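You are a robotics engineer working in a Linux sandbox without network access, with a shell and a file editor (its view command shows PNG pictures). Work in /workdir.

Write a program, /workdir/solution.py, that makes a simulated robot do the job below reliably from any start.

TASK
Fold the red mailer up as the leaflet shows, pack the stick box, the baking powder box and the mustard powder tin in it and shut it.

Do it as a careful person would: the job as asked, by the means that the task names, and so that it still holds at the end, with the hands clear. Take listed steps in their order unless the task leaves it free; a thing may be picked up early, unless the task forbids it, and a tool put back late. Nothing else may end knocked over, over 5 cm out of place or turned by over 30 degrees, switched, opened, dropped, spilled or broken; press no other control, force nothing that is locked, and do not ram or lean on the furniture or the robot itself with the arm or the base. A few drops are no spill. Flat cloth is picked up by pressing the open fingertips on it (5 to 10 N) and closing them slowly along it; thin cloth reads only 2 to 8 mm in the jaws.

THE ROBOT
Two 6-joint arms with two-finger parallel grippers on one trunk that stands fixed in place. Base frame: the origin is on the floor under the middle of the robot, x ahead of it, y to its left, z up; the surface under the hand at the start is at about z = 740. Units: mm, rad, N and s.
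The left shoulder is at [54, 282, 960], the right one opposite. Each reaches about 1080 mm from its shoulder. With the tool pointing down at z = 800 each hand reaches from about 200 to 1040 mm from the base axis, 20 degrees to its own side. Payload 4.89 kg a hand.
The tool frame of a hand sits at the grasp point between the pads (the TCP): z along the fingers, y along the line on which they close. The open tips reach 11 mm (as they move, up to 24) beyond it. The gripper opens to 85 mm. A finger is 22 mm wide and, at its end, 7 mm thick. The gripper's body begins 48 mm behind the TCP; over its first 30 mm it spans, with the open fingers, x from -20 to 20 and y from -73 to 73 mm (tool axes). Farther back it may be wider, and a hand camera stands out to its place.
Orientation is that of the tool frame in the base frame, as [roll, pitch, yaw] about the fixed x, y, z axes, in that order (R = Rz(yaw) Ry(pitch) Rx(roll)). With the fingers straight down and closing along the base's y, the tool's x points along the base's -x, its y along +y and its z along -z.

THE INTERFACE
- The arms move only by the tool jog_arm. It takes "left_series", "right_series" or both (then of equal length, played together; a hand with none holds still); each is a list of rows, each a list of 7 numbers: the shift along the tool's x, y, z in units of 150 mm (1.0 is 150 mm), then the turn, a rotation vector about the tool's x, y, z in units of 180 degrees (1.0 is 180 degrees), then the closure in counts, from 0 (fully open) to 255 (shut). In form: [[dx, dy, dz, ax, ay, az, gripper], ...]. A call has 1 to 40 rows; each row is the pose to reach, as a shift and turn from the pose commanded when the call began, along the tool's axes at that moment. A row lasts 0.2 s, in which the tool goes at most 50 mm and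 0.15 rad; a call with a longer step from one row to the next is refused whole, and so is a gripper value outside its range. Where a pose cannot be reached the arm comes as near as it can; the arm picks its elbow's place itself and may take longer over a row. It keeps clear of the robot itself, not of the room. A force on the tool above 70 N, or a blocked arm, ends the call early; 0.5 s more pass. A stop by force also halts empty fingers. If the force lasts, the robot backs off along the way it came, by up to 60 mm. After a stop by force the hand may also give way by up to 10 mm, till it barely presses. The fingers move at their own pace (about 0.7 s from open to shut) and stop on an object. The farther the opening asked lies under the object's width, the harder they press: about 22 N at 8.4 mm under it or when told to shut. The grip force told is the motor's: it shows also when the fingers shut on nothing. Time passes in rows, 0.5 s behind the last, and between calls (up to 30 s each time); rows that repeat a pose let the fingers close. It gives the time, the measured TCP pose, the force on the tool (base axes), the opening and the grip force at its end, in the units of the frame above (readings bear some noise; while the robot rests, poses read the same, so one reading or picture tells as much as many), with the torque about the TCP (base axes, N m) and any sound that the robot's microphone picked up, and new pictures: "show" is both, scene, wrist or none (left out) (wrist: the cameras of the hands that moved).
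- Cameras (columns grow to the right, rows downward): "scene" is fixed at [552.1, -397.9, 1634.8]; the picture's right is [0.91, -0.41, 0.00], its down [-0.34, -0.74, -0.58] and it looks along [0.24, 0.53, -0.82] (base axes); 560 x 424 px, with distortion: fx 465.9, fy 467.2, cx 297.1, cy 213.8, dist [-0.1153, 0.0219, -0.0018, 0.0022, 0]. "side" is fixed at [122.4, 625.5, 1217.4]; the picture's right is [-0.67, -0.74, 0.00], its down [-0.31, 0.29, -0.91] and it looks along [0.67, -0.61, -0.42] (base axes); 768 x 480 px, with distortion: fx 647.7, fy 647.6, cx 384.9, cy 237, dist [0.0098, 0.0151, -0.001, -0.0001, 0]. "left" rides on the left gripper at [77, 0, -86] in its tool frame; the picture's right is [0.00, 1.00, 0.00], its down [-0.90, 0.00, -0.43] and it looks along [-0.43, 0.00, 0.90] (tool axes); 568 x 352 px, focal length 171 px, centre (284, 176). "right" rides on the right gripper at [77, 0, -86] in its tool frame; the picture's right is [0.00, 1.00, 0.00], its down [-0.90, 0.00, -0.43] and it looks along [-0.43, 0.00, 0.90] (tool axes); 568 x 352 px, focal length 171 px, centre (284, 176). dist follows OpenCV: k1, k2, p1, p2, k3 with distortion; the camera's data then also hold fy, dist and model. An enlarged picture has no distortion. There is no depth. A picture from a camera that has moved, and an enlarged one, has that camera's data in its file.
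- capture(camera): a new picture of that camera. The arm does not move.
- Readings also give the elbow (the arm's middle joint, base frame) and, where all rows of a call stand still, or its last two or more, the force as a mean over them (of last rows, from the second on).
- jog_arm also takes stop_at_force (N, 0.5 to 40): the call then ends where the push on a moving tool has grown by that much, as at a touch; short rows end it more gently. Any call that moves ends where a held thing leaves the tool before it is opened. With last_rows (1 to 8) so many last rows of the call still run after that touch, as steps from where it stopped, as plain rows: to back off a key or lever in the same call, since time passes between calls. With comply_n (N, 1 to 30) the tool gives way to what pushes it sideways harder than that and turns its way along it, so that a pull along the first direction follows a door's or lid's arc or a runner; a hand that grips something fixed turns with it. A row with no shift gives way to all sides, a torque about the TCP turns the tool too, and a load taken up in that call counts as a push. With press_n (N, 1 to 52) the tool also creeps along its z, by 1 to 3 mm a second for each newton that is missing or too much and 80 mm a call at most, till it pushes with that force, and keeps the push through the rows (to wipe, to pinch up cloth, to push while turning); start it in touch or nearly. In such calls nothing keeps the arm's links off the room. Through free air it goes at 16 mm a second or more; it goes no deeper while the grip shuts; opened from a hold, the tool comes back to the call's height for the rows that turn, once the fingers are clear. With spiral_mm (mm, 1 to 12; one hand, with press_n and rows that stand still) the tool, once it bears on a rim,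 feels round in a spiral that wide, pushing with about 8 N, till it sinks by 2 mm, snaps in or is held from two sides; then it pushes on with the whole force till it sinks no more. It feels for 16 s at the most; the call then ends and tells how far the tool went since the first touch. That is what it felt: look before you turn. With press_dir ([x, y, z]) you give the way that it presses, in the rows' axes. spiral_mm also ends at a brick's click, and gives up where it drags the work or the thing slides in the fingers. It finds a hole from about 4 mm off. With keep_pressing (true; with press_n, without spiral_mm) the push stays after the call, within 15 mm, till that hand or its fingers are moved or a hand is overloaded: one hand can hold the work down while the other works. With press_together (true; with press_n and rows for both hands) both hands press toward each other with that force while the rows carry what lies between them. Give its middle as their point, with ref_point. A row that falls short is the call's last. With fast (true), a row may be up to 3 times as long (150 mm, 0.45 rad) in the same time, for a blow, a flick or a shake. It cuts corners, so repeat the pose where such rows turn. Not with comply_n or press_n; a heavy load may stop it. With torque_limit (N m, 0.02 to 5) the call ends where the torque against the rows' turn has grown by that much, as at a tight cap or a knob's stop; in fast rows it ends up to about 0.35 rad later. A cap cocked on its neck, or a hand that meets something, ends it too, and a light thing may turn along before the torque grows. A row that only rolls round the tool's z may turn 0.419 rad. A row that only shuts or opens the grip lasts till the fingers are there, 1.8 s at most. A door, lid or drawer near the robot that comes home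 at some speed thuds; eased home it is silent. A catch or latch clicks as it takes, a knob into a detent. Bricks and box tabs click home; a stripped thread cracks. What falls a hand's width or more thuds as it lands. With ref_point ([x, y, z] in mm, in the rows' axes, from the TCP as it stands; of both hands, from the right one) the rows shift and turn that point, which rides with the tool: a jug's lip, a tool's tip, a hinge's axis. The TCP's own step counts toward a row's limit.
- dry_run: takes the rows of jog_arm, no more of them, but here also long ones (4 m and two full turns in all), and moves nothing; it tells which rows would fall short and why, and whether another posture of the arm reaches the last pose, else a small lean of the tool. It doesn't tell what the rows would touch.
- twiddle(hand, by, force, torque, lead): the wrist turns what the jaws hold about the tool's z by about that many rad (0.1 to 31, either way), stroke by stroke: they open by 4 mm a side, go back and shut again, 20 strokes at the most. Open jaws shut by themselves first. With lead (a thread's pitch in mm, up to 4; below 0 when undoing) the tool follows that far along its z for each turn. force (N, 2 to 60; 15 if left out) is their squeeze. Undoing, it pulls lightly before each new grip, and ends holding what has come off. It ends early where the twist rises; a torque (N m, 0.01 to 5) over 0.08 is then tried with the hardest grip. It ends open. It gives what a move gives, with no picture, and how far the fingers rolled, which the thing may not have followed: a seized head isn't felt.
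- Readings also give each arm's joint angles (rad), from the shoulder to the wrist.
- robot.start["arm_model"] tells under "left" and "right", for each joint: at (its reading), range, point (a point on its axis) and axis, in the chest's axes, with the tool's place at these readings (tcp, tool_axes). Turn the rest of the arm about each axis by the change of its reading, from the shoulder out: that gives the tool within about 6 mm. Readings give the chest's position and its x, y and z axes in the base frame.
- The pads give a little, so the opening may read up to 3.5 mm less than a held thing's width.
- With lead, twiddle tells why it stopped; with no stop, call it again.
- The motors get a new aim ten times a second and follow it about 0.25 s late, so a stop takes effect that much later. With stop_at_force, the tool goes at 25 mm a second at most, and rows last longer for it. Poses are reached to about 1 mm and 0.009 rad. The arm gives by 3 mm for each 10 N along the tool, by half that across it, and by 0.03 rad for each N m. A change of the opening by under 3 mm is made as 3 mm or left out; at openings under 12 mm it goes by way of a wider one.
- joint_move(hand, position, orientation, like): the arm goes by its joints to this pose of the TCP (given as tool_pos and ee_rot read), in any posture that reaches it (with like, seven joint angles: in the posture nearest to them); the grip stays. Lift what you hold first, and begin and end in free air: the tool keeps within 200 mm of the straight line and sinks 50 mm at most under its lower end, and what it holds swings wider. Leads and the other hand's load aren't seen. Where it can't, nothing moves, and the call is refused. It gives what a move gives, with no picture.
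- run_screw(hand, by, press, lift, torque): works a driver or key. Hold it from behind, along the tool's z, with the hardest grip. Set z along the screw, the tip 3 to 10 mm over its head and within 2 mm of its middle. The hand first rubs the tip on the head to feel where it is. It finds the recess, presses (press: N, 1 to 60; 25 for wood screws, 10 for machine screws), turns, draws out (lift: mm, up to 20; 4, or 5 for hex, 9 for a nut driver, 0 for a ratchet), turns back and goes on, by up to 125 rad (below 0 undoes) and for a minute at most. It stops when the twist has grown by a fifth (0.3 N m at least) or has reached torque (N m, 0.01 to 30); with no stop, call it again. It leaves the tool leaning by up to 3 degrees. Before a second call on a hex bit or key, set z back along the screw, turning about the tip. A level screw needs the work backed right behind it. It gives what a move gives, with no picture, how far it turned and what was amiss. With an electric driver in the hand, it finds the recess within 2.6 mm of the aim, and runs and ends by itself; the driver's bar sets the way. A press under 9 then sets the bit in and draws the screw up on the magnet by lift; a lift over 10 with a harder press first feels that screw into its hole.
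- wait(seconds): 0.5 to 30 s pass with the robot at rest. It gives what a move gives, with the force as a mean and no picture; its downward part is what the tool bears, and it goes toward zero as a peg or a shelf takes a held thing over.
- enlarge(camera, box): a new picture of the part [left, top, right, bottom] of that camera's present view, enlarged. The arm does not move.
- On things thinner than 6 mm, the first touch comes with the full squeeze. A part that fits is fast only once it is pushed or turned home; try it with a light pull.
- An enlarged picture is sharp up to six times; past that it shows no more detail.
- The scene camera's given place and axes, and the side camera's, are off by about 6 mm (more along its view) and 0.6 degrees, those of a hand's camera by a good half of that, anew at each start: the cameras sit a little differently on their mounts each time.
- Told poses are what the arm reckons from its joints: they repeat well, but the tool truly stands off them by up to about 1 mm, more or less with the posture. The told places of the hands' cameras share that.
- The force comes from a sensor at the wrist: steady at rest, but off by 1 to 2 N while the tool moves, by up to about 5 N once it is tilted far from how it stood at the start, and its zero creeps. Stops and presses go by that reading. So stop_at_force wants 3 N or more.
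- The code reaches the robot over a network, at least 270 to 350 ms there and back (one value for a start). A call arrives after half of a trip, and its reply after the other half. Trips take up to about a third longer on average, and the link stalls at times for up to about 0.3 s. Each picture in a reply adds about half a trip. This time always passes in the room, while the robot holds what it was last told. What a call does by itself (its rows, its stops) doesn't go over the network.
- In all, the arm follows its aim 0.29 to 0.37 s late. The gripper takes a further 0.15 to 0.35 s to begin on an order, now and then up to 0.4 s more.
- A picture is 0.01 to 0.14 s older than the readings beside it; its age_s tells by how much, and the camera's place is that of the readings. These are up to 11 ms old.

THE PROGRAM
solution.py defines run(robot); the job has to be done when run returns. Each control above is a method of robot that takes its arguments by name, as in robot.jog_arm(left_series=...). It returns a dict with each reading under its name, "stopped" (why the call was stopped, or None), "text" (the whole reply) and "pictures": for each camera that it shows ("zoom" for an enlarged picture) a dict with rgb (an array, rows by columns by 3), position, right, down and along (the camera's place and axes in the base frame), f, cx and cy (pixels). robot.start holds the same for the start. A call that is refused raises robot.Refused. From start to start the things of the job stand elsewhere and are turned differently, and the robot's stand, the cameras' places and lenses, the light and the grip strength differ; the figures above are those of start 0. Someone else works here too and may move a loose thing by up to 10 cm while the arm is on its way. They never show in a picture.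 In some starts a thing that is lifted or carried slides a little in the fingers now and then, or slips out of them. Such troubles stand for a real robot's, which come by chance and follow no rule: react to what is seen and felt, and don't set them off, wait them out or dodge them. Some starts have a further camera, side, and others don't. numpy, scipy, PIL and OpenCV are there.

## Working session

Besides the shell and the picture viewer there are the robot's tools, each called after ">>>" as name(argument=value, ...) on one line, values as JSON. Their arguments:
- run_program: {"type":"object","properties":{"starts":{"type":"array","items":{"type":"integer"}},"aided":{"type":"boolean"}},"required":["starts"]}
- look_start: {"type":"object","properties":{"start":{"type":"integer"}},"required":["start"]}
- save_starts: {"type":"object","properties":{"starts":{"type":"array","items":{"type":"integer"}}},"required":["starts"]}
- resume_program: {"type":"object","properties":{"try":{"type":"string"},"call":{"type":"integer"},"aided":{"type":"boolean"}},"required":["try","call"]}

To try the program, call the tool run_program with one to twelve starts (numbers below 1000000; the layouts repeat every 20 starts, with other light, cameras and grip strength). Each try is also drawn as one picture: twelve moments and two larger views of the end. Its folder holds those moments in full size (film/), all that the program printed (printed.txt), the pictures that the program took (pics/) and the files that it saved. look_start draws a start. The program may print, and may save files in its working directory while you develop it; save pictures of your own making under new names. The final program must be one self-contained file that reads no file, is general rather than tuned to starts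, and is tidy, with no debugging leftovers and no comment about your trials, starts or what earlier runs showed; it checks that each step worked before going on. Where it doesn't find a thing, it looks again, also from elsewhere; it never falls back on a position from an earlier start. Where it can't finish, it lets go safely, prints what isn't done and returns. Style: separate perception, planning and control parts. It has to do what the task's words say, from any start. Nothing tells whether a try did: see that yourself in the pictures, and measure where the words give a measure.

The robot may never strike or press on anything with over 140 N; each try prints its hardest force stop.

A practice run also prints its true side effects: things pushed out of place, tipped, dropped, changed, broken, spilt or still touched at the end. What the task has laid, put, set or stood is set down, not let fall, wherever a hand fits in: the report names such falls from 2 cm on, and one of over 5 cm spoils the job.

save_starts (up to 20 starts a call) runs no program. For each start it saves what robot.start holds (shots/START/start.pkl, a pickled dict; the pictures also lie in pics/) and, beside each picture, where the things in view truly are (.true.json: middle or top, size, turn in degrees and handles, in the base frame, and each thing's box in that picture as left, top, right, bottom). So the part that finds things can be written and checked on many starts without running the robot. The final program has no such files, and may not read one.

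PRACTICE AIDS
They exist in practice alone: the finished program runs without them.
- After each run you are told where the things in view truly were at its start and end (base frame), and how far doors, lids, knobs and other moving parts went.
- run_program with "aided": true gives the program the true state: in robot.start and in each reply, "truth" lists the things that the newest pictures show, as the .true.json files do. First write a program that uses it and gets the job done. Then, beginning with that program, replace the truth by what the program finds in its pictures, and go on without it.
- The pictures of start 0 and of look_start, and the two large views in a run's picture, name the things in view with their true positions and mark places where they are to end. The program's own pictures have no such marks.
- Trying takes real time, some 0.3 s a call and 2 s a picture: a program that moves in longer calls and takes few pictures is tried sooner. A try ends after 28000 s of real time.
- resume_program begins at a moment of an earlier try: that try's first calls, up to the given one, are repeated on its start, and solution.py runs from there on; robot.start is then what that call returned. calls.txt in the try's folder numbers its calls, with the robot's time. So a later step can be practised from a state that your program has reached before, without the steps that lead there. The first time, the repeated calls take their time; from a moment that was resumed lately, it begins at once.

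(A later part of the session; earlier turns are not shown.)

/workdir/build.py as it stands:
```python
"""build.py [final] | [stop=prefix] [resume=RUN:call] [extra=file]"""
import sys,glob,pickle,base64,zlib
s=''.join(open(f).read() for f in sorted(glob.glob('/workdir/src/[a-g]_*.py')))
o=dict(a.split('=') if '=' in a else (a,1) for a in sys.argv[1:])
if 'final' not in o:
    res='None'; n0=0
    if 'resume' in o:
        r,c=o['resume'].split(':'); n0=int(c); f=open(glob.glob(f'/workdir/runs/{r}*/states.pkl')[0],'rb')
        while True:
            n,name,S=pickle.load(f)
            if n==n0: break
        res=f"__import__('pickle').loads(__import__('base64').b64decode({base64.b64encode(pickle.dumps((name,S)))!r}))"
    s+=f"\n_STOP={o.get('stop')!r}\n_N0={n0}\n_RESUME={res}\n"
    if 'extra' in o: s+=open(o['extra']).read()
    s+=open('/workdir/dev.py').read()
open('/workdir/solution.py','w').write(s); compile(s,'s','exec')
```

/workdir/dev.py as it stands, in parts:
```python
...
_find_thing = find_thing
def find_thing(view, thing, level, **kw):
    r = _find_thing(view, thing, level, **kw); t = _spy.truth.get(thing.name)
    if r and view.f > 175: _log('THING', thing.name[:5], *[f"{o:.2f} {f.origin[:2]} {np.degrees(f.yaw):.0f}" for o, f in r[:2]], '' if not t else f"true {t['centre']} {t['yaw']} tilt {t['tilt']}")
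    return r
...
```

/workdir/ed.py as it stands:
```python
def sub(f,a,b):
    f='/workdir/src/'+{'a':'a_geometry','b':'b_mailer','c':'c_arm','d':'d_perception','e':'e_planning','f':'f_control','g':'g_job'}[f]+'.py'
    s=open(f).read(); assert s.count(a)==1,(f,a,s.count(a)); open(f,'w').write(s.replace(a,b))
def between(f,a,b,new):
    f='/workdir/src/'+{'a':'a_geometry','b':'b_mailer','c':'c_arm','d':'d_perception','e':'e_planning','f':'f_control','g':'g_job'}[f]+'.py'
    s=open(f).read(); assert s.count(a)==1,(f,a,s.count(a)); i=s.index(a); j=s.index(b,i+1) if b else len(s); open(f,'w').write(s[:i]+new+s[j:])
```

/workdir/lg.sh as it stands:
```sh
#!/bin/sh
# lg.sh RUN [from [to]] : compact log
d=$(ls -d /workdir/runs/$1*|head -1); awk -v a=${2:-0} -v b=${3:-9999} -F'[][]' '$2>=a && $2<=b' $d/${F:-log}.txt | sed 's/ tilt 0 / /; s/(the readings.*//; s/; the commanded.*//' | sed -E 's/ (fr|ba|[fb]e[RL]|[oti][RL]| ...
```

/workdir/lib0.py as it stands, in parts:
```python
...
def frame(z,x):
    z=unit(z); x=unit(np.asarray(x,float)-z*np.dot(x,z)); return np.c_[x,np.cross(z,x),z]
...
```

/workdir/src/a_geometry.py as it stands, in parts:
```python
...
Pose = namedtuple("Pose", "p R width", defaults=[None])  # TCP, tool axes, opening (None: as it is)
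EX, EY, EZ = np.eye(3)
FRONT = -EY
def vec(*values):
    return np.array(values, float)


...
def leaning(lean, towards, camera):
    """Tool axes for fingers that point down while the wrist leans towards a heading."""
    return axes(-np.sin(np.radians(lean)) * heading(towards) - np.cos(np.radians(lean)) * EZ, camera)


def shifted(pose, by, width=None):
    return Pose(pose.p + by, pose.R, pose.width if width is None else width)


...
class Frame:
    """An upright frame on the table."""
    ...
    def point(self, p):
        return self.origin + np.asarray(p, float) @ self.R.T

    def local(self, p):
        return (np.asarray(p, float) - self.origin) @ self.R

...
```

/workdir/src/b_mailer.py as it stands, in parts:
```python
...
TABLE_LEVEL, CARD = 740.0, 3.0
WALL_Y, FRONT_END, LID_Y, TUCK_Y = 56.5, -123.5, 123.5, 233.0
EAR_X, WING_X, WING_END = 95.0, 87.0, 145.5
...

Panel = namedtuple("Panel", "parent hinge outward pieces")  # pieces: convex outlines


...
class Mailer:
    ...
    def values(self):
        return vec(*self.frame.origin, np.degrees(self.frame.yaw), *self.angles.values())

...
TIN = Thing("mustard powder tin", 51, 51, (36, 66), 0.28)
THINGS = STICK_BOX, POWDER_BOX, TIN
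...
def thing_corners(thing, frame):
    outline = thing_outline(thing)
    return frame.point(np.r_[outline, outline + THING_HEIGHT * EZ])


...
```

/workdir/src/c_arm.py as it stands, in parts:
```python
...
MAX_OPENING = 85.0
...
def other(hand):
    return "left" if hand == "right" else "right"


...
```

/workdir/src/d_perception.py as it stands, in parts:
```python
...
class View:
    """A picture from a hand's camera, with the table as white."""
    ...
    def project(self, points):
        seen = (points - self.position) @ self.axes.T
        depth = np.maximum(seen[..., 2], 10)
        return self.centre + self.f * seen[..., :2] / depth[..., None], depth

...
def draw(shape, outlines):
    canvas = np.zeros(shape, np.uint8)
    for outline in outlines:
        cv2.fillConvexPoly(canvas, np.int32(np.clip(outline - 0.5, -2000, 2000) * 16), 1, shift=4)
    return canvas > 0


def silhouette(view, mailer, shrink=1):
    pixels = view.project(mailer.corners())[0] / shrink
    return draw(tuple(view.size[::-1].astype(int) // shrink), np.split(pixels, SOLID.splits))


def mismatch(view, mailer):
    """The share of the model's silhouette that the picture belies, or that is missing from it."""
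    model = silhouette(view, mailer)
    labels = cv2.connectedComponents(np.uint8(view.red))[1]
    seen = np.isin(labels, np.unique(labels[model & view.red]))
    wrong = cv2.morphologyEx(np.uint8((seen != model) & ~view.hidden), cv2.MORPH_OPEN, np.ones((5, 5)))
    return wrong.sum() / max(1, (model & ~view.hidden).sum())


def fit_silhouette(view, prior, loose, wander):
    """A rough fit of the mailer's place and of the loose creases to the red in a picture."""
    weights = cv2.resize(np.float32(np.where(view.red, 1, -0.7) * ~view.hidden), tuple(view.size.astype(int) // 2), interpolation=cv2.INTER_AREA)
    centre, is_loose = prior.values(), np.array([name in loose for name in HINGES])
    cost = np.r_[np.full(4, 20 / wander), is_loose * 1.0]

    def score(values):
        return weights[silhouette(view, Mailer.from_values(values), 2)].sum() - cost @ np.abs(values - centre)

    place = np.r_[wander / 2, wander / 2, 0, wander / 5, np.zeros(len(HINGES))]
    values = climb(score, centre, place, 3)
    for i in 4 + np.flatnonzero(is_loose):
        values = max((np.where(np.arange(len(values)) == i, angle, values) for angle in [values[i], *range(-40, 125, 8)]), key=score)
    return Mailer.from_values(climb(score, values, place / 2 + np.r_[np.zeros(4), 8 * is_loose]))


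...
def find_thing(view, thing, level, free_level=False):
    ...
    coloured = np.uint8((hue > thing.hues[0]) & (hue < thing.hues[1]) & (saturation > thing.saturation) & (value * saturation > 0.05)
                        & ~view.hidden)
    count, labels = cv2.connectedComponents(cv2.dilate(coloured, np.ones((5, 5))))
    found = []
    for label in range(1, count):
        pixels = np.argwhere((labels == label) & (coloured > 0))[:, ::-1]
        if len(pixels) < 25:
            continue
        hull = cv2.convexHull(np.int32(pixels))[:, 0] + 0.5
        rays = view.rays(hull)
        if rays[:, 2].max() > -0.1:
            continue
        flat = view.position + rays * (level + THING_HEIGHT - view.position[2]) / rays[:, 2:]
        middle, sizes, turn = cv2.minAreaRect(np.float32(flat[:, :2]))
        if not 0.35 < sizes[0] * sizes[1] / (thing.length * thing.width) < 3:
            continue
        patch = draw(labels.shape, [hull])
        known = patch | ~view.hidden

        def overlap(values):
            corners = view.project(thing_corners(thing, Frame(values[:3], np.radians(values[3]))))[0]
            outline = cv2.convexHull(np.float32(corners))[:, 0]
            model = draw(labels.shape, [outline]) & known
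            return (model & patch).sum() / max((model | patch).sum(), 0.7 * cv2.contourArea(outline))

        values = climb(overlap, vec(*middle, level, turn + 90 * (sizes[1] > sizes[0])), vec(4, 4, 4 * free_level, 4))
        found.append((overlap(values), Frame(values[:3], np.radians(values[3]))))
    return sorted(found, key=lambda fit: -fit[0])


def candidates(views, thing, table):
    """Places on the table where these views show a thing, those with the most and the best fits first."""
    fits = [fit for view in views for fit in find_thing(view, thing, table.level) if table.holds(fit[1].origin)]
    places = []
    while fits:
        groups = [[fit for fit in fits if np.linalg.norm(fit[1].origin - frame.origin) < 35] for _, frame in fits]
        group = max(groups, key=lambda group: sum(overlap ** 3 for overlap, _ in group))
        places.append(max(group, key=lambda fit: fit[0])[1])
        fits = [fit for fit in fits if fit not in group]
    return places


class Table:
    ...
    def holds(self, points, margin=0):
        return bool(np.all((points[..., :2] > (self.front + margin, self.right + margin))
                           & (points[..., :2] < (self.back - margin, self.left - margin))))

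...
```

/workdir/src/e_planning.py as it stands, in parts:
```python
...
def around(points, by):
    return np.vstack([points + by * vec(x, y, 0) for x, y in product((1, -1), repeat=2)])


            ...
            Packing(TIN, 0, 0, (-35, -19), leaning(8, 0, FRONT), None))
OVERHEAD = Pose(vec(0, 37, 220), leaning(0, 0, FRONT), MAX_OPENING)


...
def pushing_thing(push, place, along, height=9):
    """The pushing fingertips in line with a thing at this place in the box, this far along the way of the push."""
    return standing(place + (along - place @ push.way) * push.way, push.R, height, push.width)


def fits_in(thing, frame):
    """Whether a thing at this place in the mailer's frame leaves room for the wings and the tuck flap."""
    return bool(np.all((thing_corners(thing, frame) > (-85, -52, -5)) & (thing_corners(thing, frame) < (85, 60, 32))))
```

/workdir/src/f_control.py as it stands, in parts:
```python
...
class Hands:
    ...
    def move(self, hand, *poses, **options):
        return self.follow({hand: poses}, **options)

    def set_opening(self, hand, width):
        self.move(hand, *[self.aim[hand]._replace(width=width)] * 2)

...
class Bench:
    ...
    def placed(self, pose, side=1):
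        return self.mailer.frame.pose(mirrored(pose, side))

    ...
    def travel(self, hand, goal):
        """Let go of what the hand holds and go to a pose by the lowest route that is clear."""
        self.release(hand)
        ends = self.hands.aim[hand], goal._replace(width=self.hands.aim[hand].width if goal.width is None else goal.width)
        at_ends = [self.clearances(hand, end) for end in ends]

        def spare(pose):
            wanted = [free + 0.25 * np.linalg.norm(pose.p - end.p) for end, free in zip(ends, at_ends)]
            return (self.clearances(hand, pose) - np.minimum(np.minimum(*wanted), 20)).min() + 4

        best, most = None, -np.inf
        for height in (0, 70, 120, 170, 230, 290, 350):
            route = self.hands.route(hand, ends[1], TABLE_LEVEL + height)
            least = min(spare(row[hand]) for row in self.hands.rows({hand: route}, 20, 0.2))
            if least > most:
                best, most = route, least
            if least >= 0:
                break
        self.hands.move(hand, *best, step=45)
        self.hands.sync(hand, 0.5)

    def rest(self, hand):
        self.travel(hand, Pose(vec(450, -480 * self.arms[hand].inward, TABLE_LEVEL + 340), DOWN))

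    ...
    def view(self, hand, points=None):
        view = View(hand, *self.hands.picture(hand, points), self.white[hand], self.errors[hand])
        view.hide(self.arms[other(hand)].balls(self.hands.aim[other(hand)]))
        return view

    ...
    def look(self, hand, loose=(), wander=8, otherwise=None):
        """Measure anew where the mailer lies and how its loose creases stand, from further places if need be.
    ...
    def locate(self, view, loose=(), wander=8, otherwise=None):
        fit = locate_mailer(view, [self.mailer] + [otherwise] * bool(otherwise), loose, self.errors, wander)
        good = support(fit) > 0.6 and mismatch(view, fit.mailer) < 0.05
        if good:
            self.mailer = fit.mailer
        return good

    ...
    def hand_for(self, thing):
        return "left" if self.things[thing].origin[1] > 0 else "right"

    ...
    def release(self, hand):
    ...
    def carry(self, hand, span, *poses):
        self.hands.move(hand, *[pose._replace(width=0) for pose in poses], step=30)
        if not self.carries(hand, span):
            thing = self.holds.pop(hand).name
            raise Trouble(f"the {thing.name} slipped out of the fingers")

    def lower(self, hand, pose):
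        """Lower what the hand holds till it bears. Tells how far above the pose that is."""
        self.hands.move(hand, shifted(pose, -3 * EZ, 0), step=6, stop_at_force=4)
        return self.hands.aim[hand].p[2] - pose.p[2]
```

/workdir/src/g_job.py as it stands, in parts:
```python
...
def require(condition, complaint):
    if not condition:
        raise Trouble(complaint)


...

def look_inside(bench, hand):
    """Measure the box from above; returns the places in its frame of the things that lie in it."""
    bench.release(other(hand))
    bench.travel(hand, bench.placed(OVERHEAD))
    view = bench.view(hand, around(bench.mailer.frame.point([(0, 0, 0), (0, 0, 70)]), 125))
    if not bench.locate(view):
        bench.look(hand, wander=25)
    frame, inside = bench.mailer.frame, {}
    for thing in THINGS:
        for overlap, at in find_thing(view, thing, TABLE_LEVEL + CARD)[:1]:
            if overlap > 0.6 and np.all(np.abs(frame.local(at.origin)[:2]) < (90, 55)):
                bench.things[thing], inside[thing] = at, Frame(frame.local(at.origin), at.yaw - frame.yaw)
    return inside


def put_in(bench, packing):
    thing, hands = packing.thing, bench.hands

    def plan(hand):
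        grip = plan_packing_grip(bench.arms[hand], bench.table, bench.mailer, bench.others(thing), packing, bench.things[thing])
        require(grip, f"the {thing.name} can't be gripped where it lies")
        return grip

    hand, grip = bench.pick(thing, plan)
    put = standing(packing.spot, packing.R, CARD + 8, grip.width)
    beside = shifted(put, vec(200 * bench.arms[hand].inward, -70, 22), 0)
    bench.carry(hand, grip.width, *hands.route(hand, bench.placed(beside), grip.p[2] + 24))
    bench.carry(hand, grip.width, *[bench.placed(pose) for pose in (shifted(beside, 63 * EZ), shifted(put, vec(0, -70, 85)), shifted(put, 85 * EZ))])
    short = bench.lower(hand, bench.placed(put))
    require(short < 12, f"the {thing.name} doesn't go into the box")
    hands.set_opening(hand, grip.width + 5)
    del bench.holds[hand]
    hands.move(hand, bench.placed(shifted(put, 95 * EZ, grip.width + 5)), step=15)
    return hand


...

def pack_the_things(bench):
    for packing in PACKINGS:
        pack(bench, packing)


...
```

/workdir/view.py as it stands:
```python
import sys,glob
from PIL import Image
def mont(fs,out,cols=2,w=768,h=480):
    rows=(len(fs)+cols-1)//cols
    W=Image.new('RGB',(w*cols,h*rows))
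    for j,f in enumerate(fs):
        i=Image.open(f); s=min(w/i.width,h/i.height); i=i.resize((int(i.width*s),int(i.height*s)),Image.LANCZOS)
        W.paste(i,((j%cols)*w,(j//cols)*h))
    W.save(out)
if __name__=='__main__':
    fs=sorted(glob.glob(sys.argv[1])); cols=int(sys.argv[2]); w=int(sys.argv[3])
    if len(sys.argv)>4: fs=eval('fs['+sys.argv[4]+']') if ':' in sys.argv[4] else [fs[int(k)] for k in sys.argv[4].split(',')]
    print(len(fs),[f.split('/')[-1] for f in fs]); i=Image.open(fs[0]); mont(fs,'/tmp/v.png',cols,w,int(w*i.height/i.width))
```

>>> resume_program(try="055_start3", call=332, aided=true)

```text
start 3: the program ran to its end; ended at 935 s after 31 calls; force stops 0; side effects: none; picture: runs/056_start3/film.png
truly, at the start (base frame, mm): red mailer middle [589.0, -41.0, 741.0], turned -79.0 degrees; stick box middle [727.0, 240.0, 749.0], turned 179.0 degrees; red mailer inside top [593.0, -40.0, 743.0], turned -79.0 degrees; baking powder box middle [676.0, -363.0, 749.0], turned -67.0 degrees; mustard powder tin middle [510.0, -275.0, 749.0], turned 58.0 degrees; red mailer right inner wall middle [627.0, -243.0, 741.0], turned to 0.0 degrees (shut 90.0, open 0.0); red mailer left inner wall middle [550.0, 160.0, 741.0], turned to 0.0 degrees (shut 90.0, open 0.0); red mailer right front ear middle [524.0, -176.0, 741.0], turned to -0.0 degrees (shut 90.0, open 0.0); red mailer left back ear middle [653.0, 94.0, 741.0], turned to 0.0 degrees (shut 90.0, open 0.0); red mailer right wall top middle [621.0, -207.0, 741.0], turned to 0.0 degrees (shut 90.0, open 0.0); red mailer left wall top middle [557.0, 125.0, 741.0], turned to 0.0 degrees (shut 90.0, open 0.0); red mailer left lid wing middle [743.0, 102.0,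 741.0], turned to 0.0 degrees (shut 90.0, open 0.0); red mailer left outer wall middle [564.0, 89.0, 741.0], turned to -0.0 degrees (shut 90.0, open 0.0); red mailer right outer wall middle [614.0, -171.0, 741.0], turned to -0.0 degrees (shut 90.0, open 0.0); red mailer left front ear middle [479.0, 60.0, 741.0], turned to -0.0 degrees (shut 90.0, open 0.0); red mailer right back ear middle [698.0, -142.0, 741.0], turned to 0.0 degrees (shut 90.0, open 0.0)
truly, at the end (base frame, mm): red mailer middle [604.0, -9.0, 741.0], turned -92.0 degrees; stick box middle [603.0, -12.0, 752.0], turned 88.0 degrees; red mailer inside top [608.0, -9.0, 743.0], turned -92.0 degrees; baking powder box middle [676.0, -363.0, 749.0], turned -67.0 degrees; mustard powder tin middle [515.0, -342.0, 749.0], turned 43.0 degrees; red mailer tuck flap middle [716.0, -13.0, 931.0], turned to 40.2 degrees (shut 90.0, open 0.0); red mailer left lid wing middle [673.0, 76.0, 868.0], turned to 88.9 degrees (shut 90.0, open 0.0); red mailer lid middle [691.0, -12.0, 855.0], turned to -31.6 degrees (shut 90.0, open 0.0); red mailer left wall top middle [608.0, 86.0, 809.0], turned to 89.4 degrees (shut 90.0, open 0.0); red mailer right lid wing middle [667.0, -98.0, 868.0], turned to 89.9 degrees (shut 90.0, open 0.0); red mailer left inner wall middle [608.0, 83.0, 776.0], turned to 90.0 degrees (shut 90.0, open 0.0); red mailer left outer wall middle [608.0, 90.0, 775.0], turned to 89.6 degrees (shut 90.0, open 0.0); red mailer left front ear middle [576.0, 87.0, 774.0], turned to 89.5 degrees (shut 90.0, open 0.0); red mailer left back ear middle [639.0, 85.0, 774.0], turned to 89.5 degrees (shut 90.0, open 0.0); red mailer front wall middle [548.0, -7.0, 775.0], turned to 90.1 degrees (shut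 90.0, open 0.0); red mailer back wall middle [661.0, -11.0, 775.0], turned to 89.3 degrees (shut 90.0, open 0.0)
truly, parts that move: red mailer right inner wall turns from 90 (shut) to 0 (open) degrees: 0 at the start, 0 to 132.1 on the way, 90.9 at the end; red mailer left inner wall turns from 90 (shut) to 0 (open) degrees: 0 at the start, 0 to 134.9 on the way, 90 at the end; red mailer right front ear turns from 90 (shut) to 0 (open) degrees: -0 at the start, -0 to 90.2 on the way, 89.5 at the end; red mailer left back ear turns from 90 (shut) to 0 (open) degrees: 0 at the start, 0 to 91.7 on the way, 89.5 at the end; red mailer right wall top turns from 90 (shut) to 0 (open) degrees: 0 at the start, -0.6 to 91.2 on the way, 88.4 at the end; red mailer left wall top turns from 90 (shut) to 0 (open) degrees: 0 at the start, -1.6 to 94.3 on the way, 89.4 at the end; red mailer left lid wing turns from 90 (shut) to 0 (open) degrees: 0 at the start, 0 to 169.5 on the way, 88.9 at the end; red mailer left outer wall turns from 90 (shut) to 0 (open) degrees: -0 at the start, -0 to 91 on the way, 89.6 at the end
pack the things: the mailer isn't to be made out
```

```bash
cd /workdir; ./lg.sh 056
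```

```text
[332] ===== fold the wings and the tuck flap
[332] ===== pack the things
[337] LOOK l sup 0.82 mis 0.017 0.4s at [606.2 -7. -92.1] err [0.2 2. -0.1] li=-34/-32 tu=44/40 
[337] THING stick 0.94 [734.7 325.4] -179 true [735, 326, 749] 180.0 tilt 0
[337] THING bakin 0.56 [669.6 -339.8] 110 true [676, -363, 749] -67.0 tilt 0
[337] > put_in
[337] > pick stick box
[339] THING stick 0.98 [735. 327.1] 179 true [735, 326, 749] 180.0 tilt 0
[341] THING stick 0.99 [735.1 327. ] 179 true [735, 326, 749] 180.0 tilt 0
[351] LOOK l sup 0.83 mis 0.104 0.4s at [604.7 -7.4 -92.2] err [0.7 1.6 -0.2] li=-34/-32 tu=44/40 
[353] LOOK l sup 0.84 mis 0.078 0.4s at [605. -9.9 -92.1] err [1. -0.9 -0.1] li=-33/-32 tu=41/40 
[355] LOOK l sup 0.81 mis 0.070 0.4s at [605.2 -8.8 -92.1] err [1.2 0.2 -0.1] li=-33/-32 tu=41/40 
[357] LOOK l sup 0.81 mis 0.087 0.4s at [605.4 -10.2 -92.1] err [1.4 -1.2 -0.1] li=-35/-32 tu=42/40 
[359] LOOK l sup 0.72 mis 0.091 0.4s at [605.4 -8.3 -92.4] err [1.4 0.7 -0.4] li=-34/-32 tu=42/40 
[361] LOOK l sup 0.75 mis 0.072 0.4s at [605.2 -10.3 -92. ] err [1.2 -1.3 0. ] li=-33/-32 tu=40/40 
[363] LOOK l sup 0.63 mis 0.078 0.4s at [604.7 -8.4 -92.2] err [0.7 0.6 -0.2] li=-35/-32 tu=42/40 
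[363] > recover
```

```bash
cd /workdir && ls runs/056*/pics/*.png | tail -12 | tr '\n' ' '; python3 view.py 'runs/056*/pics/*zoom.png' 2 600 -8:-4
```

```text
runs/056_start3/pics/394_zoom.png runs/056_start3/pics/396_zoom.png runs/056_start3/pics/398_zoom.png runs/056_start3/pics/408_zoom.png runs/056_start3/pics/411_zoom.png runs/056_start3/pics/413_zoom.png runs/056_start3/pics/415_zoom.png runs/056_start3/pics/417_zoom.png runs/056_start3/pics/419_zoom.png runs/056_start3/pics/421_zoom.png 4 ['398_zoom.png', '408_zoom.png', '411_zoom.png', '413_zoom.png']
```

View /tmp/v.png

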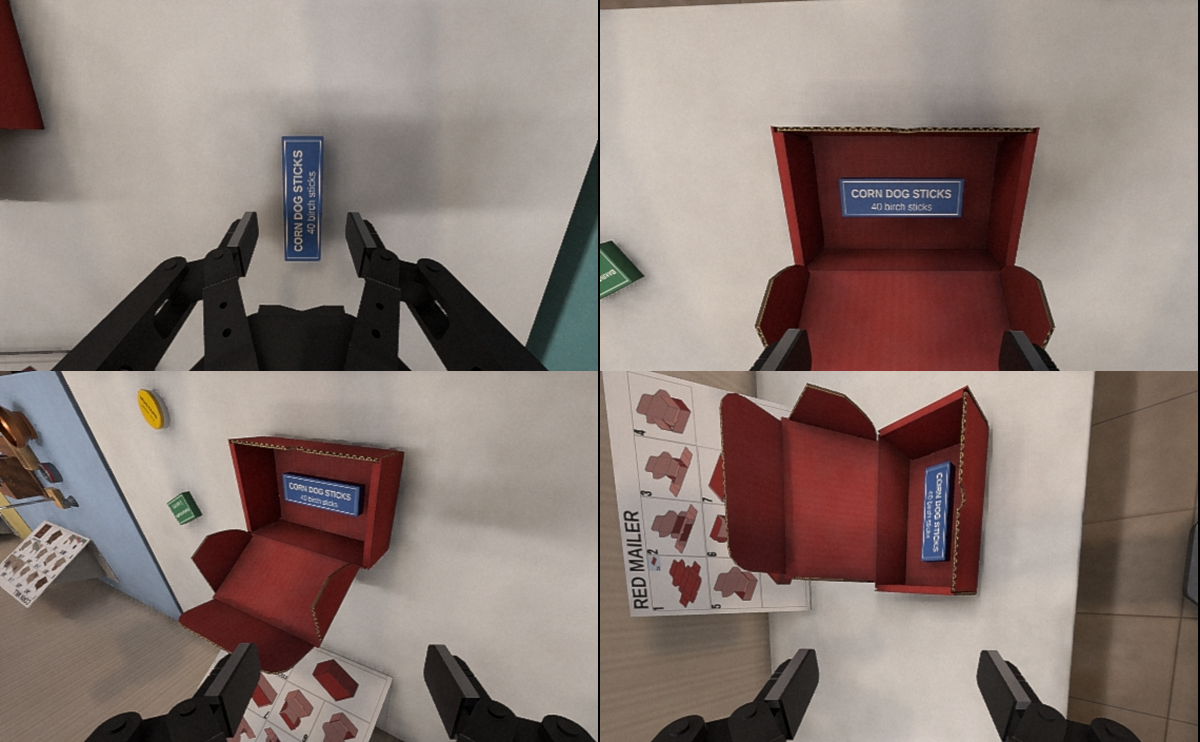

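```bash
cd /workdir && python3 - <<'E'
from ed import *
between('d','def mismatch(view, mailer):','def fit_silhouette','''def outline_in(view, points):
    return cv2.convexHull(np.float32(view.project(points)[0]))[:, 0]


def mismatch(view, mailer):
    """The share of the model's silhouette that the picture belies, or that is missing from it. Packed things don't count."""
    model = silhouette(view, mailer)
    labels = cv2.connectedComponents(np.uint8(view.red))[1]
    seen = np.isin(labels, np.unique(labels[model & view.red]))
    seen |= model & draw(model.shape, [outline_in(view, mailer.frame.point(list(product(*zip(*PACKING_SPACE)))))])
    wrong = cv2.morphologyEx(np.uint8((seen != model) & ~view.hidden), cv2.MORPH_OPEN, np.ones((5, 5)))
    return wrong.sum() / max(1, (model & ~view.hidden).sum())


''')
sub('d','''            corners = view.project(thing_corners(thing, Frame(values[:3], np.radians(values[3]))))[0]
            outline = cv2.convexHull(np.float32(corners))[:, 0]
''','''            outline = outline_in(view, thing_corners(thing, Frame(values[:3], np.radians(values[3]))))
''')
sub('b','''
Panel = namedtuple''','''PACKING_SPACE = (-85, -52, -5), (85, 60, 32)  # what lies between these corners is clear of the wings and the tuck flap

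Panel = namedtuple''')
sub('e','''(thing_corners(thing, frame) > (-85, -52, -5)) & (thing_corners(thing, frame) < (85, 60, 32))''','''(thing_corners(thing, frame) > PACKING_SPACE[0]) & (thing_corners(thing, frame) < PACKING_SPACE[1])''')
E
python3 build.py stop=zzz resume=056:350
```

```text
(no output)
```

>>> resume_program(try="056_start3", call=350, aided=true)

```text
start 3: the program ran to its end; ended at 1031 s after 51 calls; force stops 0; side effects: none; picture: runs/057_start3/film.png
truly, at the start (base frame, mm): red mailer middle [589.0, -41.0, 741.0], turned -79.0 degrees; stick box middle [727.0, 240.0, 749.0], turned 179.0 degrees; red mailer inside top [593.0, -40.0, 743.0], turned -79.0 degrees; baking powder box middle [676.0, -363.0, 749.0], turned -67.0 degrees; mustard powder tin middle [510.0, -275.0, 749.0], turned 58.0 degrees; red mailer right inner wall middle [627.0, -243.0, 741.0], turned to 0.0 degrees (shut 90.0, open 0.0); red mailer left inner wall middle [550.0, 160.0, 741.0], turned to 0.0 degrees (shut 90.0, open 0.0); red mailer right front ear middle [524.0, -176.0, 741.0], turned to -0.0 degrees (shut 90.0, open 0.0); red mailer left back ear middle [653.0, 94.0, 741.0], turned to 0.0 degrees (shut 90.0, open 0.0); red mailer right wall top middle [621.0, -207.0, 741.0], turned to 0.0 degrees (shut 90.0, open 0.0); red mailer left wall top middle [557.0, 125.0, 741.0], turned to 0.0 degrees (shut 90.0, open 0.0); red mailer left lid wing middle [743.0, 102.0, 741.0], turned to 0.0 degrees (shut 90.0, open 0.0); red mailer left outer wall middle [564.0, 89.0, 741.0], turned to -0.0 degrees (shut 90.0, open 0.0); red mailer right outer wall middle [614.0, -171.0, 741.0], turned to -0.0 degrees (shut 90.0, open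 0.0); red mailer left front ear middle [479.0, 60.0, 741.0], turned to -0.0 degrees (shut 90.0, open 0.0); red mailer right back ear middle [698.0, -142.0, 741.0], turned to 0.0 degrees (shut 90.0, open 0.0)
truly, at the end (base frame, mm): red mailer middle [606.0, -9.0, 741.0], turned -92.0 degrees; stick box middle [638.0, -13.0, 752.0], turned 88.0 degrees; red mailer inside top [610.0, -9.0, 743.0], turned -92.0 degrees; baking powder box middle [585.0, -53.0, 752.0], turned -93.0 degrees; mustard powder tin middle [588.0, 26.0, 752.0], turned 43.0 degrees; red mailer tuck flap middle [717.0, -13.0, 931.0], turned to 40.2 degrees (shut 90.0, open 0.0); red mailer lid middle [693.0, -12.0, 855.0], turned to -31.4 degrees (shut 90.0, open 0.0); red mailer right lid wing middle [669.0, -98.0, 868.0], turned to 89.8 degrees (shut 90.0, open 0.0); red mailer left lid wing middle [675.0, 76.0, 868.0], turned to 88.9 degrees (shut 90.0, open 0.0); red mailer left wall top middle [610.0, 86.0, 809.0], turned to 89.4 degrees (shut 90.0, open 0.0); red mailer right wall top middle [603.0, -104.0, 809.0], turned to 88.4 degrees (shut 90.0, open 0.0); red mailer back wall middle [663.0, -11.0, 775.0], turned to 89.3 degrees (shut 90.0, open 0.0); red mailer front wall middle [550.0, -7.0, 775.0], turned to 90.1 degrees (shut 90.0, open 0.0); red mailer right inner wall middle [603.0, -100.0, 776.0], turned to 91.0 degrees (shut 90.0, open 0.0); red mailer left inner wall middle [609.0, 82.0, 776.0], turned to 90.0 degrees (shut 90.0, open 0.0); red mailer left outer wall middle [610.0, 90.0, 775.0], turned to 89.6 degrees (shut 90.0, open 0.0)
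truly, parts that move: red mailer right inner wall turns from 90 (shut) to 0 (open) degrees: 0 at the start, 0 to 91 on the way, 91 at the end; red mailer left inner wall turns from 90 (shut) to 0 (open) degrees: 0 at the start, 0 to 90 on the way, 90 at the end; red mailer right front ear turns from 90 (shut) to 0 (open) degrees: -0 at the start, -0 to 89.5 on the way, 89.5 at the end; red mailer left back ear turns from 90 (shut) to 0 (open) degrees: 0 at the start, 0 to 0 on the way, 0 at the end; red mailer right wall top turns from 90 (shut) to 0 (open) degrees: 0 at the start, 0 to 88.5 on the way, 88.4 at the end; red mailer left wall top turns from 90 (shut) to 0 (open) degrees: 0 at the start, 0 to 90.6 on the way, 89.4 at the end; red mailer left lid wing turns from 90 (shut) to 0 (open) degrees: 0 at the start, 0 to 89 on the way, 88.9 at the end; red mailer left outer wall turns from 90 (shut) to 0 (open) degrees: -0 at the start, -0 to 89.7 on the way, 89.6 at the end
pack the things: the mustard powder tin isn't to be seen in the box
```

```bash
cd /workdir; ./lg.sh 057
```

```text
[350] ===== pack the things
[353] LOOK l sup 0.87 mis 0.025 0.4s at [604.6 -7.5 -92.2] err [0.6 1.5 -0.2] li=-34/-32 tu=44/40 
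[353] THING stick 0.92 [605.5 -11.9] 88 true [603, -12, 752] 88.0 tilt 0
[353] THING bakin 0.62 [671.7 -346.4] 111 true [676, -363, 749] -67.0 tilt 0
[360] LOOK l sup 0.80 mis 0.030 0.4s at [607.2 -7.3 -92.2] err [1.2 1.7 -0.2] li=-34/-31 tu=44/40 
[360] THING stick 0.91 [640.5 -12.9] 88 true [638, -13, 752] 88.0 tilt 0
[360] THING bakin 0.62 [674. -352.2] 111 true [676, -363, 749] -67.0 tilt 0
[363] LOOK r sup 0.86 mis 0.013 0.4s at [606.7 -7.2 -92.2] err [0.7 1.8 -0.2] li=-34/-31 tu=44/40 
[363] THING stick 0.90 [640.3 -13.2] 88 true [638, -13, 752] 88.0 tilt 0
[363] THING bakin 0.67 [673.8 -353.6] 111 true [676, -363, 749] -67.0 tilt 0
[363] > put_in
[363] > pick baking powder box
[365] THING bakin 0.98 [676.5 -362.6] 112 true [676, -363, 749] -67.0 tilt 0
[367] THING bakin 0.92 [676.1 -363.4] 112 true [676, -363, 749] -67.0 tilt 0
[377] LOOK r sup 0.82 mis 0.031 0.4s at [606.1 -8.3 -92.1] err [0.1 0.7 -0.1] li=-33/-31 tu=44/40 
[377] THING stick 0.90 [640.9 -13.3] 87 true [638, -13, 752] 88.0 tilt 0
[377] THING bakin 0.95 [587.6 -11.5] 87 true [588, -12, 752] -92.0 tilt 0
[384] LOOK r sup 0.87 mis 0.016 0.4s at [605.9 -8.2 -92.2] err [-0.1 0.8 -0.2] li=-33/-31 tu=44/40 
[384] THING stick 0.90 [640. -13.3] 88 true [638, -13, 752] 88.0 tilt 0
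[384] THING bakin 0.94 [584.4 -52.2] 87 true [586, -51, 752] -93.0 tilt 0
[387] LOOK r sup 0.81 mis 0.016 0.4s at [605.9 -8.1 -92.2] err [-0.1 0.9 -0.2] li=-33/-31 tu=44/40 
[387] THING stick 0.90 [640. -13.] 87 true [638, -13, 752] 88.0 tilt 0
[387] THING bakin 0.93 [584.8 -52.2] 87 true [586, -51, 752] -93.0 tilt 0
[387] > put_in
[387] > pick mustard powder tin
[389] THING musta 0.99 [515.4 -341.9] 32 true [515, -342, 749] 43.0 tilt 0
[391] THING musta 0.92 [516.1 -342.2] -2 true [515, -342, 749] 43.0 tilt 0
[401] LOOK r sup 0.85 mis 0.024 0.4s at [606. -8.3 -92.2] err [0. 0.7 -0.2] li=-33/-31 tu=44/40 
[401] THING stick 0.90 [638.7 -13.1] 89 true [638, -13, 752] 88.0 tilt 0
[401] THING bakin 0.93 [584.4 -54.1] 87 true [585, -53, 752] -93.0 tilt 0
[401] > recover
```

```bash
cd /workdir && cat > t7.py <<'E'
import sys,pickle,glob
src=''.join(open(f).read() for f in sorted(glob.glob('/workdir/src/[a-g]_*.py'))); exec(src)
def load(run,n):
    L=pickle.load(open(glob.glob(f'/workdir/runs/{run}*/look{int(n):04d}.pkl')[0],'rb'))
    return L,View(L['hand'],L['picture'],Pose(*L['tool']),L['white'],L['errors'][L['hand']])
E
python3 - <<'E'
exec(open('/workdir/t7.py').read())
L,v=load('057',401)
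h,s,val=cv2.split(cv2.cvtColor(v.colour,cv2.COLOR_RGB2HSV))
p=v.project(vec(588,26,761)[None])[0][0].astype(int); print(p,L['white'])
for d in ((0,0),(8,8),(-10,5),(12,-10),(40,0),(0,30)): print(d,h[p[1]+d[1],p[0]+d[0]],s[p[1]+d[1],p[0]+d[0]],val[p[1]+d[1],p[0]+d[0]], v.hidden[p[1]+d[1],p[0]+d[0]])
cv2.imwrite('/tmp/v.png',cv2.resize(L['picture']['rgb'][...,::-1],None,fx=1.5,fy=1.5))
print(find_thing(v,TIN,743))
E
```

```text
[326 170] [188.44779968 177.49429321 163.34680176]
(0, 0) 32.531116 0.13739072 1.0838552 False
(8, 8) 38.4248 0.24158487 1.045954 False
(-10, 5) 37.840866 0.23598897 1.0054108 False
(12, -10) 201.4419 0.060035963 1.4388658 False
(40, 0) 1.2279979 0.6257685 0.3711298 False
(0, 30) 356.8835 0.5091115 0.31142452 False
[]
```

View /tmp/v.png

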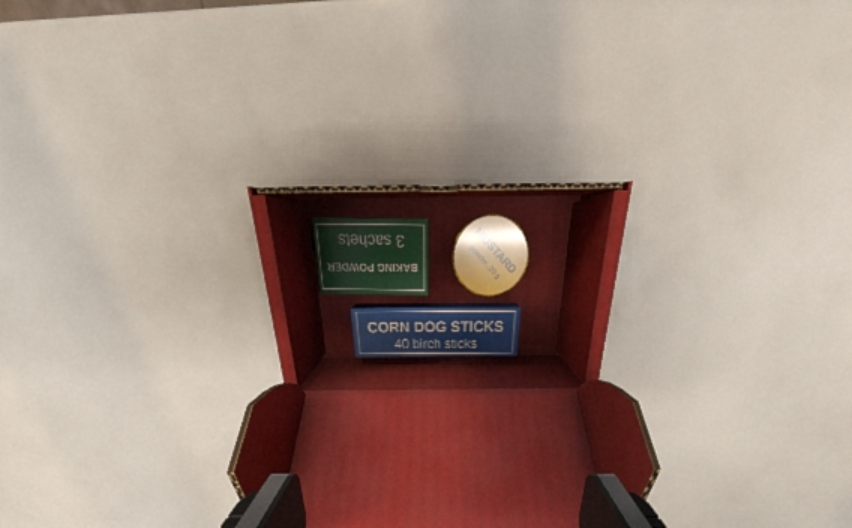

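```bash
cd /workdir && python3 - <<'E'
from ed import *
between('d','def find_thing(','        hull = cv2','''def patches(view, thing, pale):
    """The pixels of each patch of a thing's colour; with `pale` also where a glare has bleached it."""
    hue, saturation, value = cv2.split(cv2.cvtColor(view.colour, cv2.COLOR_RGB2HSV))
    coloured = (hue > thing.hues[0] - 6 * pale) & (hue < thing.hues[1] + 6 * pale)
    coloured &= (saturation > thing.saturation * (0.45 if pale else 1)) & (value * saturation > 0.05) & ~view.hidden
    count, labels = cv2.connectedComponents(cv2.dilate(np.uint8(coloured), np.ones((5, 5))))
    sizes = np.bincount(labels[coloured], minlength=count)
    return [np.argwhere((labels == label) & coloured)[:, ::-1] for label in np.flatnonzero(sizes >= 25)]


def find_thing(view, thing, level, near=True):
    """Fits of a thing, lying at this level, to the patches of its colour: (overlap, frame), the best first."""
    found, shape = [], view.hidden.shape
    for pixels in patches(view, thing, False) + (patches(view, thing, True) if near else []):
''')
sub('d','''draw(labels.shape, [hull])''','''draw(shape, [hull])''')
sub('d','''draw(labels.shape, [outline])''','''draw(shape, [outline])''')
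sub('d','''vec(4, 4, 4 * free_level, 4)''','''vec(4, 4, 0, 4)''')
sub('d','''find_thing(view, thing, table.level) if''','''find_thing(view, thing, table.level, near=False) if''')
sub('e','''OVERHEAD = Pose(vec(0, 37, 220), leaning(0, 0, FRONT), MAX_OPENING)
''','''OVERHEAD = [Pose(vec(x, y, z), leaning(0, 0, FRONT), MAX_OPENING) for x, y, z in ((0, 37, 220), (60, 0, 170), (-60, 0, 170))]
''')
between('g','def look_inside(','def put_in(','''def look_inside(bench, hand, thing, views=len(OVERHEAD)):
    """Measure the box from above; returns the place in its frame where a thing lies in it, or None."""
    bench.rest(other(hand))
    for pose in OVERHEAD[:views]:
        bench.travel(hand, bench.placed(pose))
        view = bench.view(hand, around(bench.mailer.frame.point([(0, 0, 0), (0, 0, 70)]), 125))
        if not bench.locate(view):
            bench.look(hand, wander=25)
        frame = bench.mailer.frame
        for overlap, at in find_thing(view, thing, TABLE_LEVEL + CARD):
            if overlap > 0.6 and over_the_base(frame, at):
                bench.things[thing] = at
                return Frame(frame.local(at.origin), at.yaw - frame.yaw)
    return None


''')
sub('e','''def fits_in(''','''def over_the_base(frame, at):
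    return bool(np.all(np.abs(frame.local(at.origin)[:2]) < (EAR_X, WALL_Y)))


def fits_in(''')
between('g','''    bench.carry(hand, grip.width, *[bench.placed(pose) for''','''def pack_the_things''','''    bench.look(other(hand))
    bench.rest(other(hand))
    way = shifted(beside, 63 * EZ), shifted(put, vec(0, -70, 85)), shifted(put, 85 * EZ)
    bench.carry(hand, grip.width, *map(bench.placed, way))
    short = bench.lower(hand, bench.placed(put))
    require(short < 12, f"the {thing.name} doesn't go into the box")
    hands.set_opening(hand, grip.width + 5)
    del bench.holds[hand]
    bench.things[thing] = Frame(bench.placed(put).p, 0)
    hands.move(hand, bench.placed(shifted(put, 95 * EZ, grip.width + 5)), step=15)
    return hand


def pack(bench, packing):
    """Put a thing in and push it to its place, clear of the next one's spot."""
    thing, push = packing.thing, packing.push
    hand = bench.hand_for(thing) if thing in bench.things else "right"
    outside = thing in bench.things and not over_the_base(bench.mailer.frame, bench.things[thing])
    at = look_inside(bench, hand, thing, 1 if outside else len(OVERHEAD))
    if at is None:
        hand = put_in(bench, packing)
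        at = look_inside(bench, hand, thing)
    for _ in range(3):
        if at is None or not push or at.origin @ push.way > push.goal - 5:
            break
        start = max(push.start, at.origin @ push.way - push.gap - 6)
        bench.travel(hand, bench.placed(pushing_thing(push, at.origin, start, 105)))
        poses = [pushing_thing(push, at.origin, along) for along in (start, push.goal - push.gap, push.goal - push.gap - 4)]
        bench.hands.move(hand, bench.placed(shifted(poses[0], 16 * EZ)), step=15)
        require(not bench.hands.move(hand, bench.placed(poses[0]), step=6, stop_at_force=5), "the fingers don't fit in")
        bench.hands.move(hand, *map(bench.placed, poses[1:]), step=8)
        bench.hands.move(hand, bench.placed(shifted(poses[-1], 100 * EZ)), step=20)
        at = look_inside(bench, hand, thing)
    require(at, f"the {thing.name} isn't to be seen in the box")
    require(fits_in(thing, at), f"the {thing.name} lies in the lid's way")


''')
sub('f','''        self.release(hand)
        ends = self.hands.aim[hand], goal._replace(width=self.hands.aim[hand].width if goal.width is None else goal.width)
''','''        self.release(hand)
        ends = self.hands.aim[hand], goal._replace(width=self.hands.aim[hand].width if goal.width is None else goal.width)
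        if np.linalg.norm(ends[0].p - goal.p) < 2 and np.allclose(ends[0].R, goal.R, atol=0.01) and ends[0].width == ends[1].width:
            return
''')
E
python3 - <<'E'
exec(open('/workdir/t7.py').read())
L,v=load('057',401)
for t in THINGS: print([(round(o,2),f.origin.round(1)) for o,f in find_thing(v,t,743)])
E
python3 build.py stop=zzz resume=057:400
```

```text
[(np.float64(0.92), array([639.7, -12.8, 743. ])), (np.float64(0.9), array([638.7, -13.1, 743. ]))]
[(np.float64(0.94), array([585.3, -54.3, 743. ])), (np.float64(0.93), array([584.4, -54.1, 743. ]))]
[(np.float64(0.56), array([597.8,  25.9, 743. ])), (np.float64(0.25), array([757.3, 158. , 743. ])), (np.float64(0.24), array([ 745.7, -186.4,  743. ]))]
```

>>> resume_program(try="057_start3", call=400, aided=true)

```text
start 3: the program ran to its end; ended at 1093 s after 23 calls; force stops 0; side effects: none; picture: runs/058_start3/film.png
truly, at the start (base frame, mm): red mailer middle [589.0, -41.0, 741.0], turned -79.0 degrees; stick box middle [727.0, 240.0, 749.0], turned 179.0 degrees; red mailer inside top [593.0, -40.0, 743.0], turned -79.0 degrees; baking powder box middle [676.0, -363.0, 749.0], turned -67.0 degrees; mustard powder tin middle [510.0, -275.0, 749.0], turned 58.0 degrees; red mailer right inner wall middle [627.0, -243.0, 741.0], turned to 0.0 degrees (shut 90.0, open 0.0); red mailer left inner wall middle [550.0, 160.0, 741.0], turned to 0.0 degrees (shut 90.0, open 0.0); red mailer right front ear middle [524.0, -176.0, 741.0], turned to -0.0 degrees (shut 90.0, open 0.0); red mailer left back ear middle [653.0, 94.0, 741.0], turned to 0.0 degrees (shut 90.0, open 0.0); red mailer right wall top middle [621.0, -207.0, 741.0], turned to 0.0 degrees (shut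 90.0, open 0.0); red mailer left wall top middle [557.0, 125.0, 741.0], turned to 0.0 degrees (shut 90.0, open 0.0); red mailer left lid wing middle [743.0, 102.0, 741.0], turned to 0.0 degrees (shut 90.0, open 0.0); red mailer left outer wall middle [564.0, 89.0, 741.0], turned to -0.0 degrees (shut 90.0, open 0.0); red mailer right outer wall middle [614.0, -171.0, 741.0], turned to -0.0 degrees (shut 90.0, open 0.0); red mailer left front ear middle [479.0, 60.0, 741.0], turned to -0.0 degrees (shut 90.0, open 0.0); red mailer right back ear middle [698.0, -142.0, 741.0], turned to 0.0 degrees (shut 90.0, open 0.0)
truly, at the end (base frame, mm): red mailer middle [605.0, -9.0, 741.0], turned -92.0 degrees; stick box middle [636.0, -14.0, 752.0], turned 87.0 degrees; red mailer inside top [609.0, -9.0, 743.0], turned -92.0 degrees; baking powder box middle [583.0, -55.0, 752.0], turned -94.0 degrees; mustard powder tin middle [587.0, 27.0, 752.0], turned 43.0 degrees
truly, parts that move: red mailer right inner wall turns from 90 (shut) to 0 (open) degrees: 0 at the start, 0 to 91.2 on the way, 91.2 at the end; red mailer left inner wall turns from 90 (shut) to 0 (open) degrees: 0 at the start, 0 to 91.5 on the way, 91.5 at the end; red mailer right front ear turns from 90 (shut) to 0 (open) degrees: -0 at the start, -0 to 89.5 on the way, 89.5 at the end; red mailer left back ear turns from 90 (shut) to 0 (open) degrees: 0 at the start, 0 to 89.6 on the way, 89.5 at the end; red mailer right wall top turns from 90 (shut) to 0 (open) degrees: 0 at the start, 0 to 88.4 on the way, 88.2 at the end; red mailer left wall top turns from 90 (shut) to 0 (open) degrees: 0 at the start, 0 to 89.4 on the way, 87.9 at the end; red mailer left lid wing turns from 90 (shut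) to 0 (open) degrees: 0 at the start, 0 to 89.1 on the way, 89.1 at the end; red mailer left outer wall turns from 90 (shut) to 0 (open) degrees: -0 at the start, -0 to 90 on the way, 89.6 at the end
The mailer is folded, packed and shut.
```

```bash
cd /workdir; ./lg.sh 058
```

```text
[400] ===== pack the things
[401] LOOK r sup 0.89 mis 0.011 0.4s at [606.4 -8.5 -92.2] err [0.4 0.5 -0.2] li=-33/-31 tu=44/40 
[401] THING stick 0.93 [640.1 -12.8] 88 0.90 [638.6 -12.8] 89 true [638, -13, 752] 88.0 tilt 0
[402] LOOK r sup 0.85 mis 0.023 0.4s at [606.5 -8.6 -92.2] err [0.5 0.4 -0.2] li=-33/-31 tu=44/40 
[402] THING bakin 0.94 [584.5 -53.9] 87 0.93 [584.7 -53.8] 87 true [585, -53, 752] -93.0 tilt 0
[403] LOOK r sup 0.83 mis 0.028 0.4s at [606.6 -8.6 -92.2] err [0.6 0.4 -0.2] li=-33/-31 tu=44/40 
[403] THING musta 0.74 [591.2 25.8] 72 0.39 [605.7 26.7] 81 true [588, 26, 752] 43.0 tilt 0
[403] ===== shut the lid
[403] > hold_wall -1
[406] pinch side wall 9.6 [-0.6 -0.8 0.3]
[408] LOOK r sup 0.86 mis 0.025 0.5s at [606.5 -8.6 -92.4] err [0.5 1.4 -0.4] li=-33/-31 tu=41 
[422] LOOK r sup 0.90 mis 0.008 0.5s at [605. -8. -92.6] err [0. 1. -0.6] li=90/91 tu=88/88 
```

View /workdir/runs/058_start3/film.png

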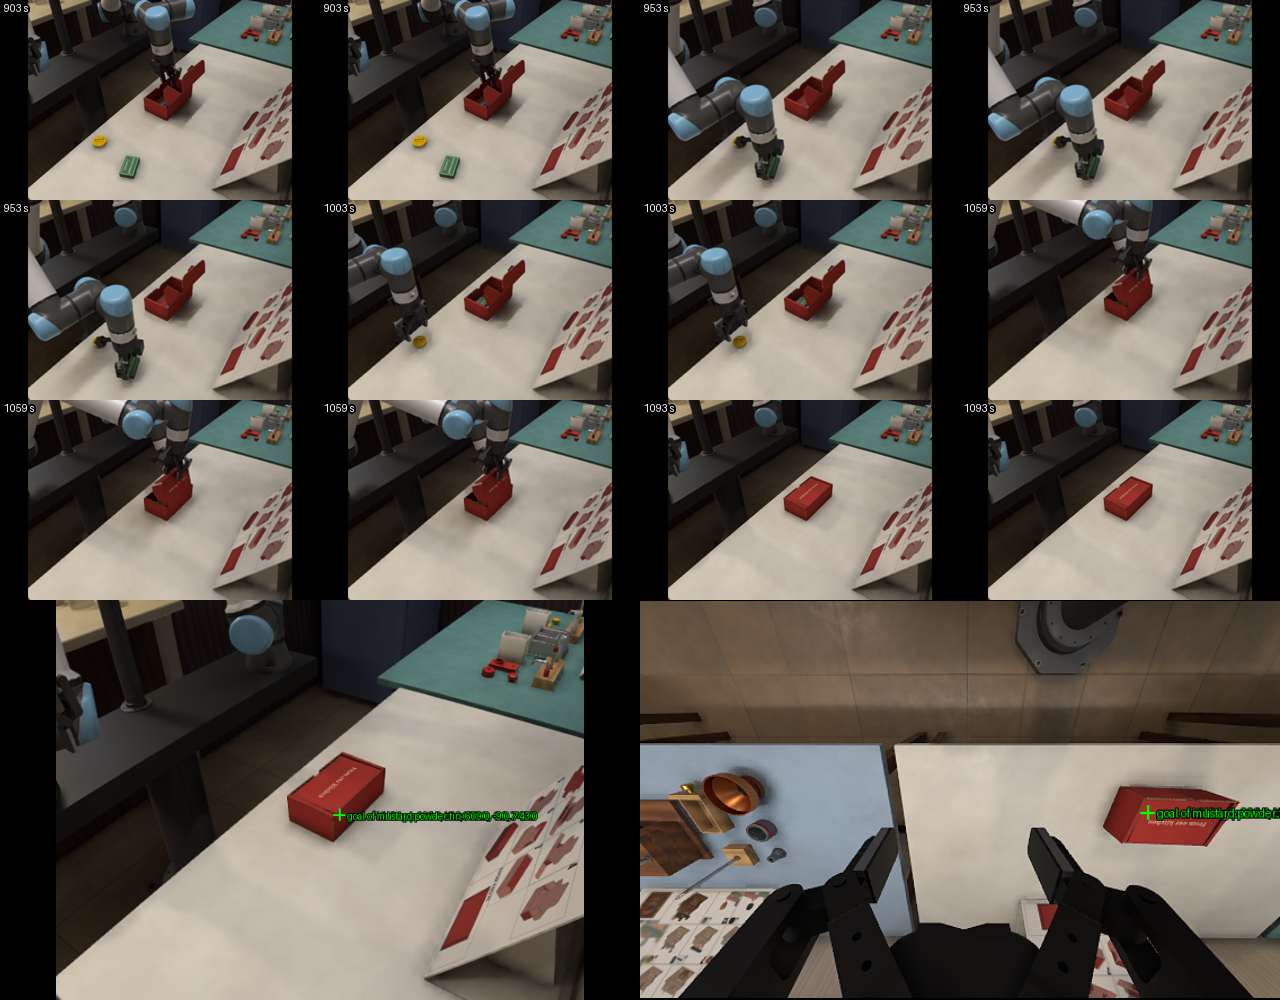

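```bash
cd /workdir && cp -r src /workdir/src_v1 && F=calls_log W=170 ./lg.sh 058 409 422
```

```text
[409] r 18 [-0.3 149.8 261.6] F [-0.6 0.4 0.5] w 37.6 [606, -10, 741] -92.0 0 li=-31 tu=40
[410] r 4 [0.8 135.1 231.1] F [-0.5 0.4 0.6] w 37.6 [606, -10, 742] -92.0 0 li=-29 tu=40
[411] r 30 [0.1 18.1 169.9] F [0.9 -1.5 3.9] w 46.4 [606, -10, 742] -92.0 0 li=14 tu=110
[412] l 2 [-94.6 -28.9 72.4] F [0.7 -1.1 -0.2] w 24.4 [606, -10, 741] -92.0 0 li=14 tu=110
[413] l 2 [-94.9 -62.7 144.8] F [0.7 -1.4 -0.7] w 24.4 [606, -10, 741] -92.0 0 li=14 tu=111
[414] l 18 [-481.4 -177.2 340.3] F [0.4 0. -1. ] w 24.4 [606, -10, 741] -92.0 0 li=14 tu=111
[415] r 20 [-0. -40.7 109.7] F [2.3 0.4 2. ] w 40.0 [604, -9, 741] -92.0 0 li=62 tu=118
[416] r 10 [0.4 -37.6 100. ] F [-0.7 -0.6 2. ] w 42.4 [607, -9, 741] -93.0 0 li=77 tu=100
[417] r 12 [-0. -57. 72.5] F [0.4 1.5 2.4] w 85.2 [605, -9, 741] -92.0 0 li=88 tu=92
[418] r 5 10 [-0. -56.8 67.4] F [1.8 0.4 6.7] w 85.6 [605, -9, 741] -92.0 0 li=91 tu=88
[419] r 5 [-0.3 -56.8 104.9] F [0.4 0.7 -0.7] w 84.8 [605, -9, 741] -92.0 0 li=91 tu=88
[420] r 4 [0.3 -155.9 224.6] F [0.6 0.3 -0.7] w 84.8 [605, -9, 741] -92.0 0 li=91 tu=88
[421] r 18 [168. 14.5 251.2] F [-0.4 0.2 0.5] w 84.8 [605, -9, 741] -92.0 0 li=91 tu=88
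```

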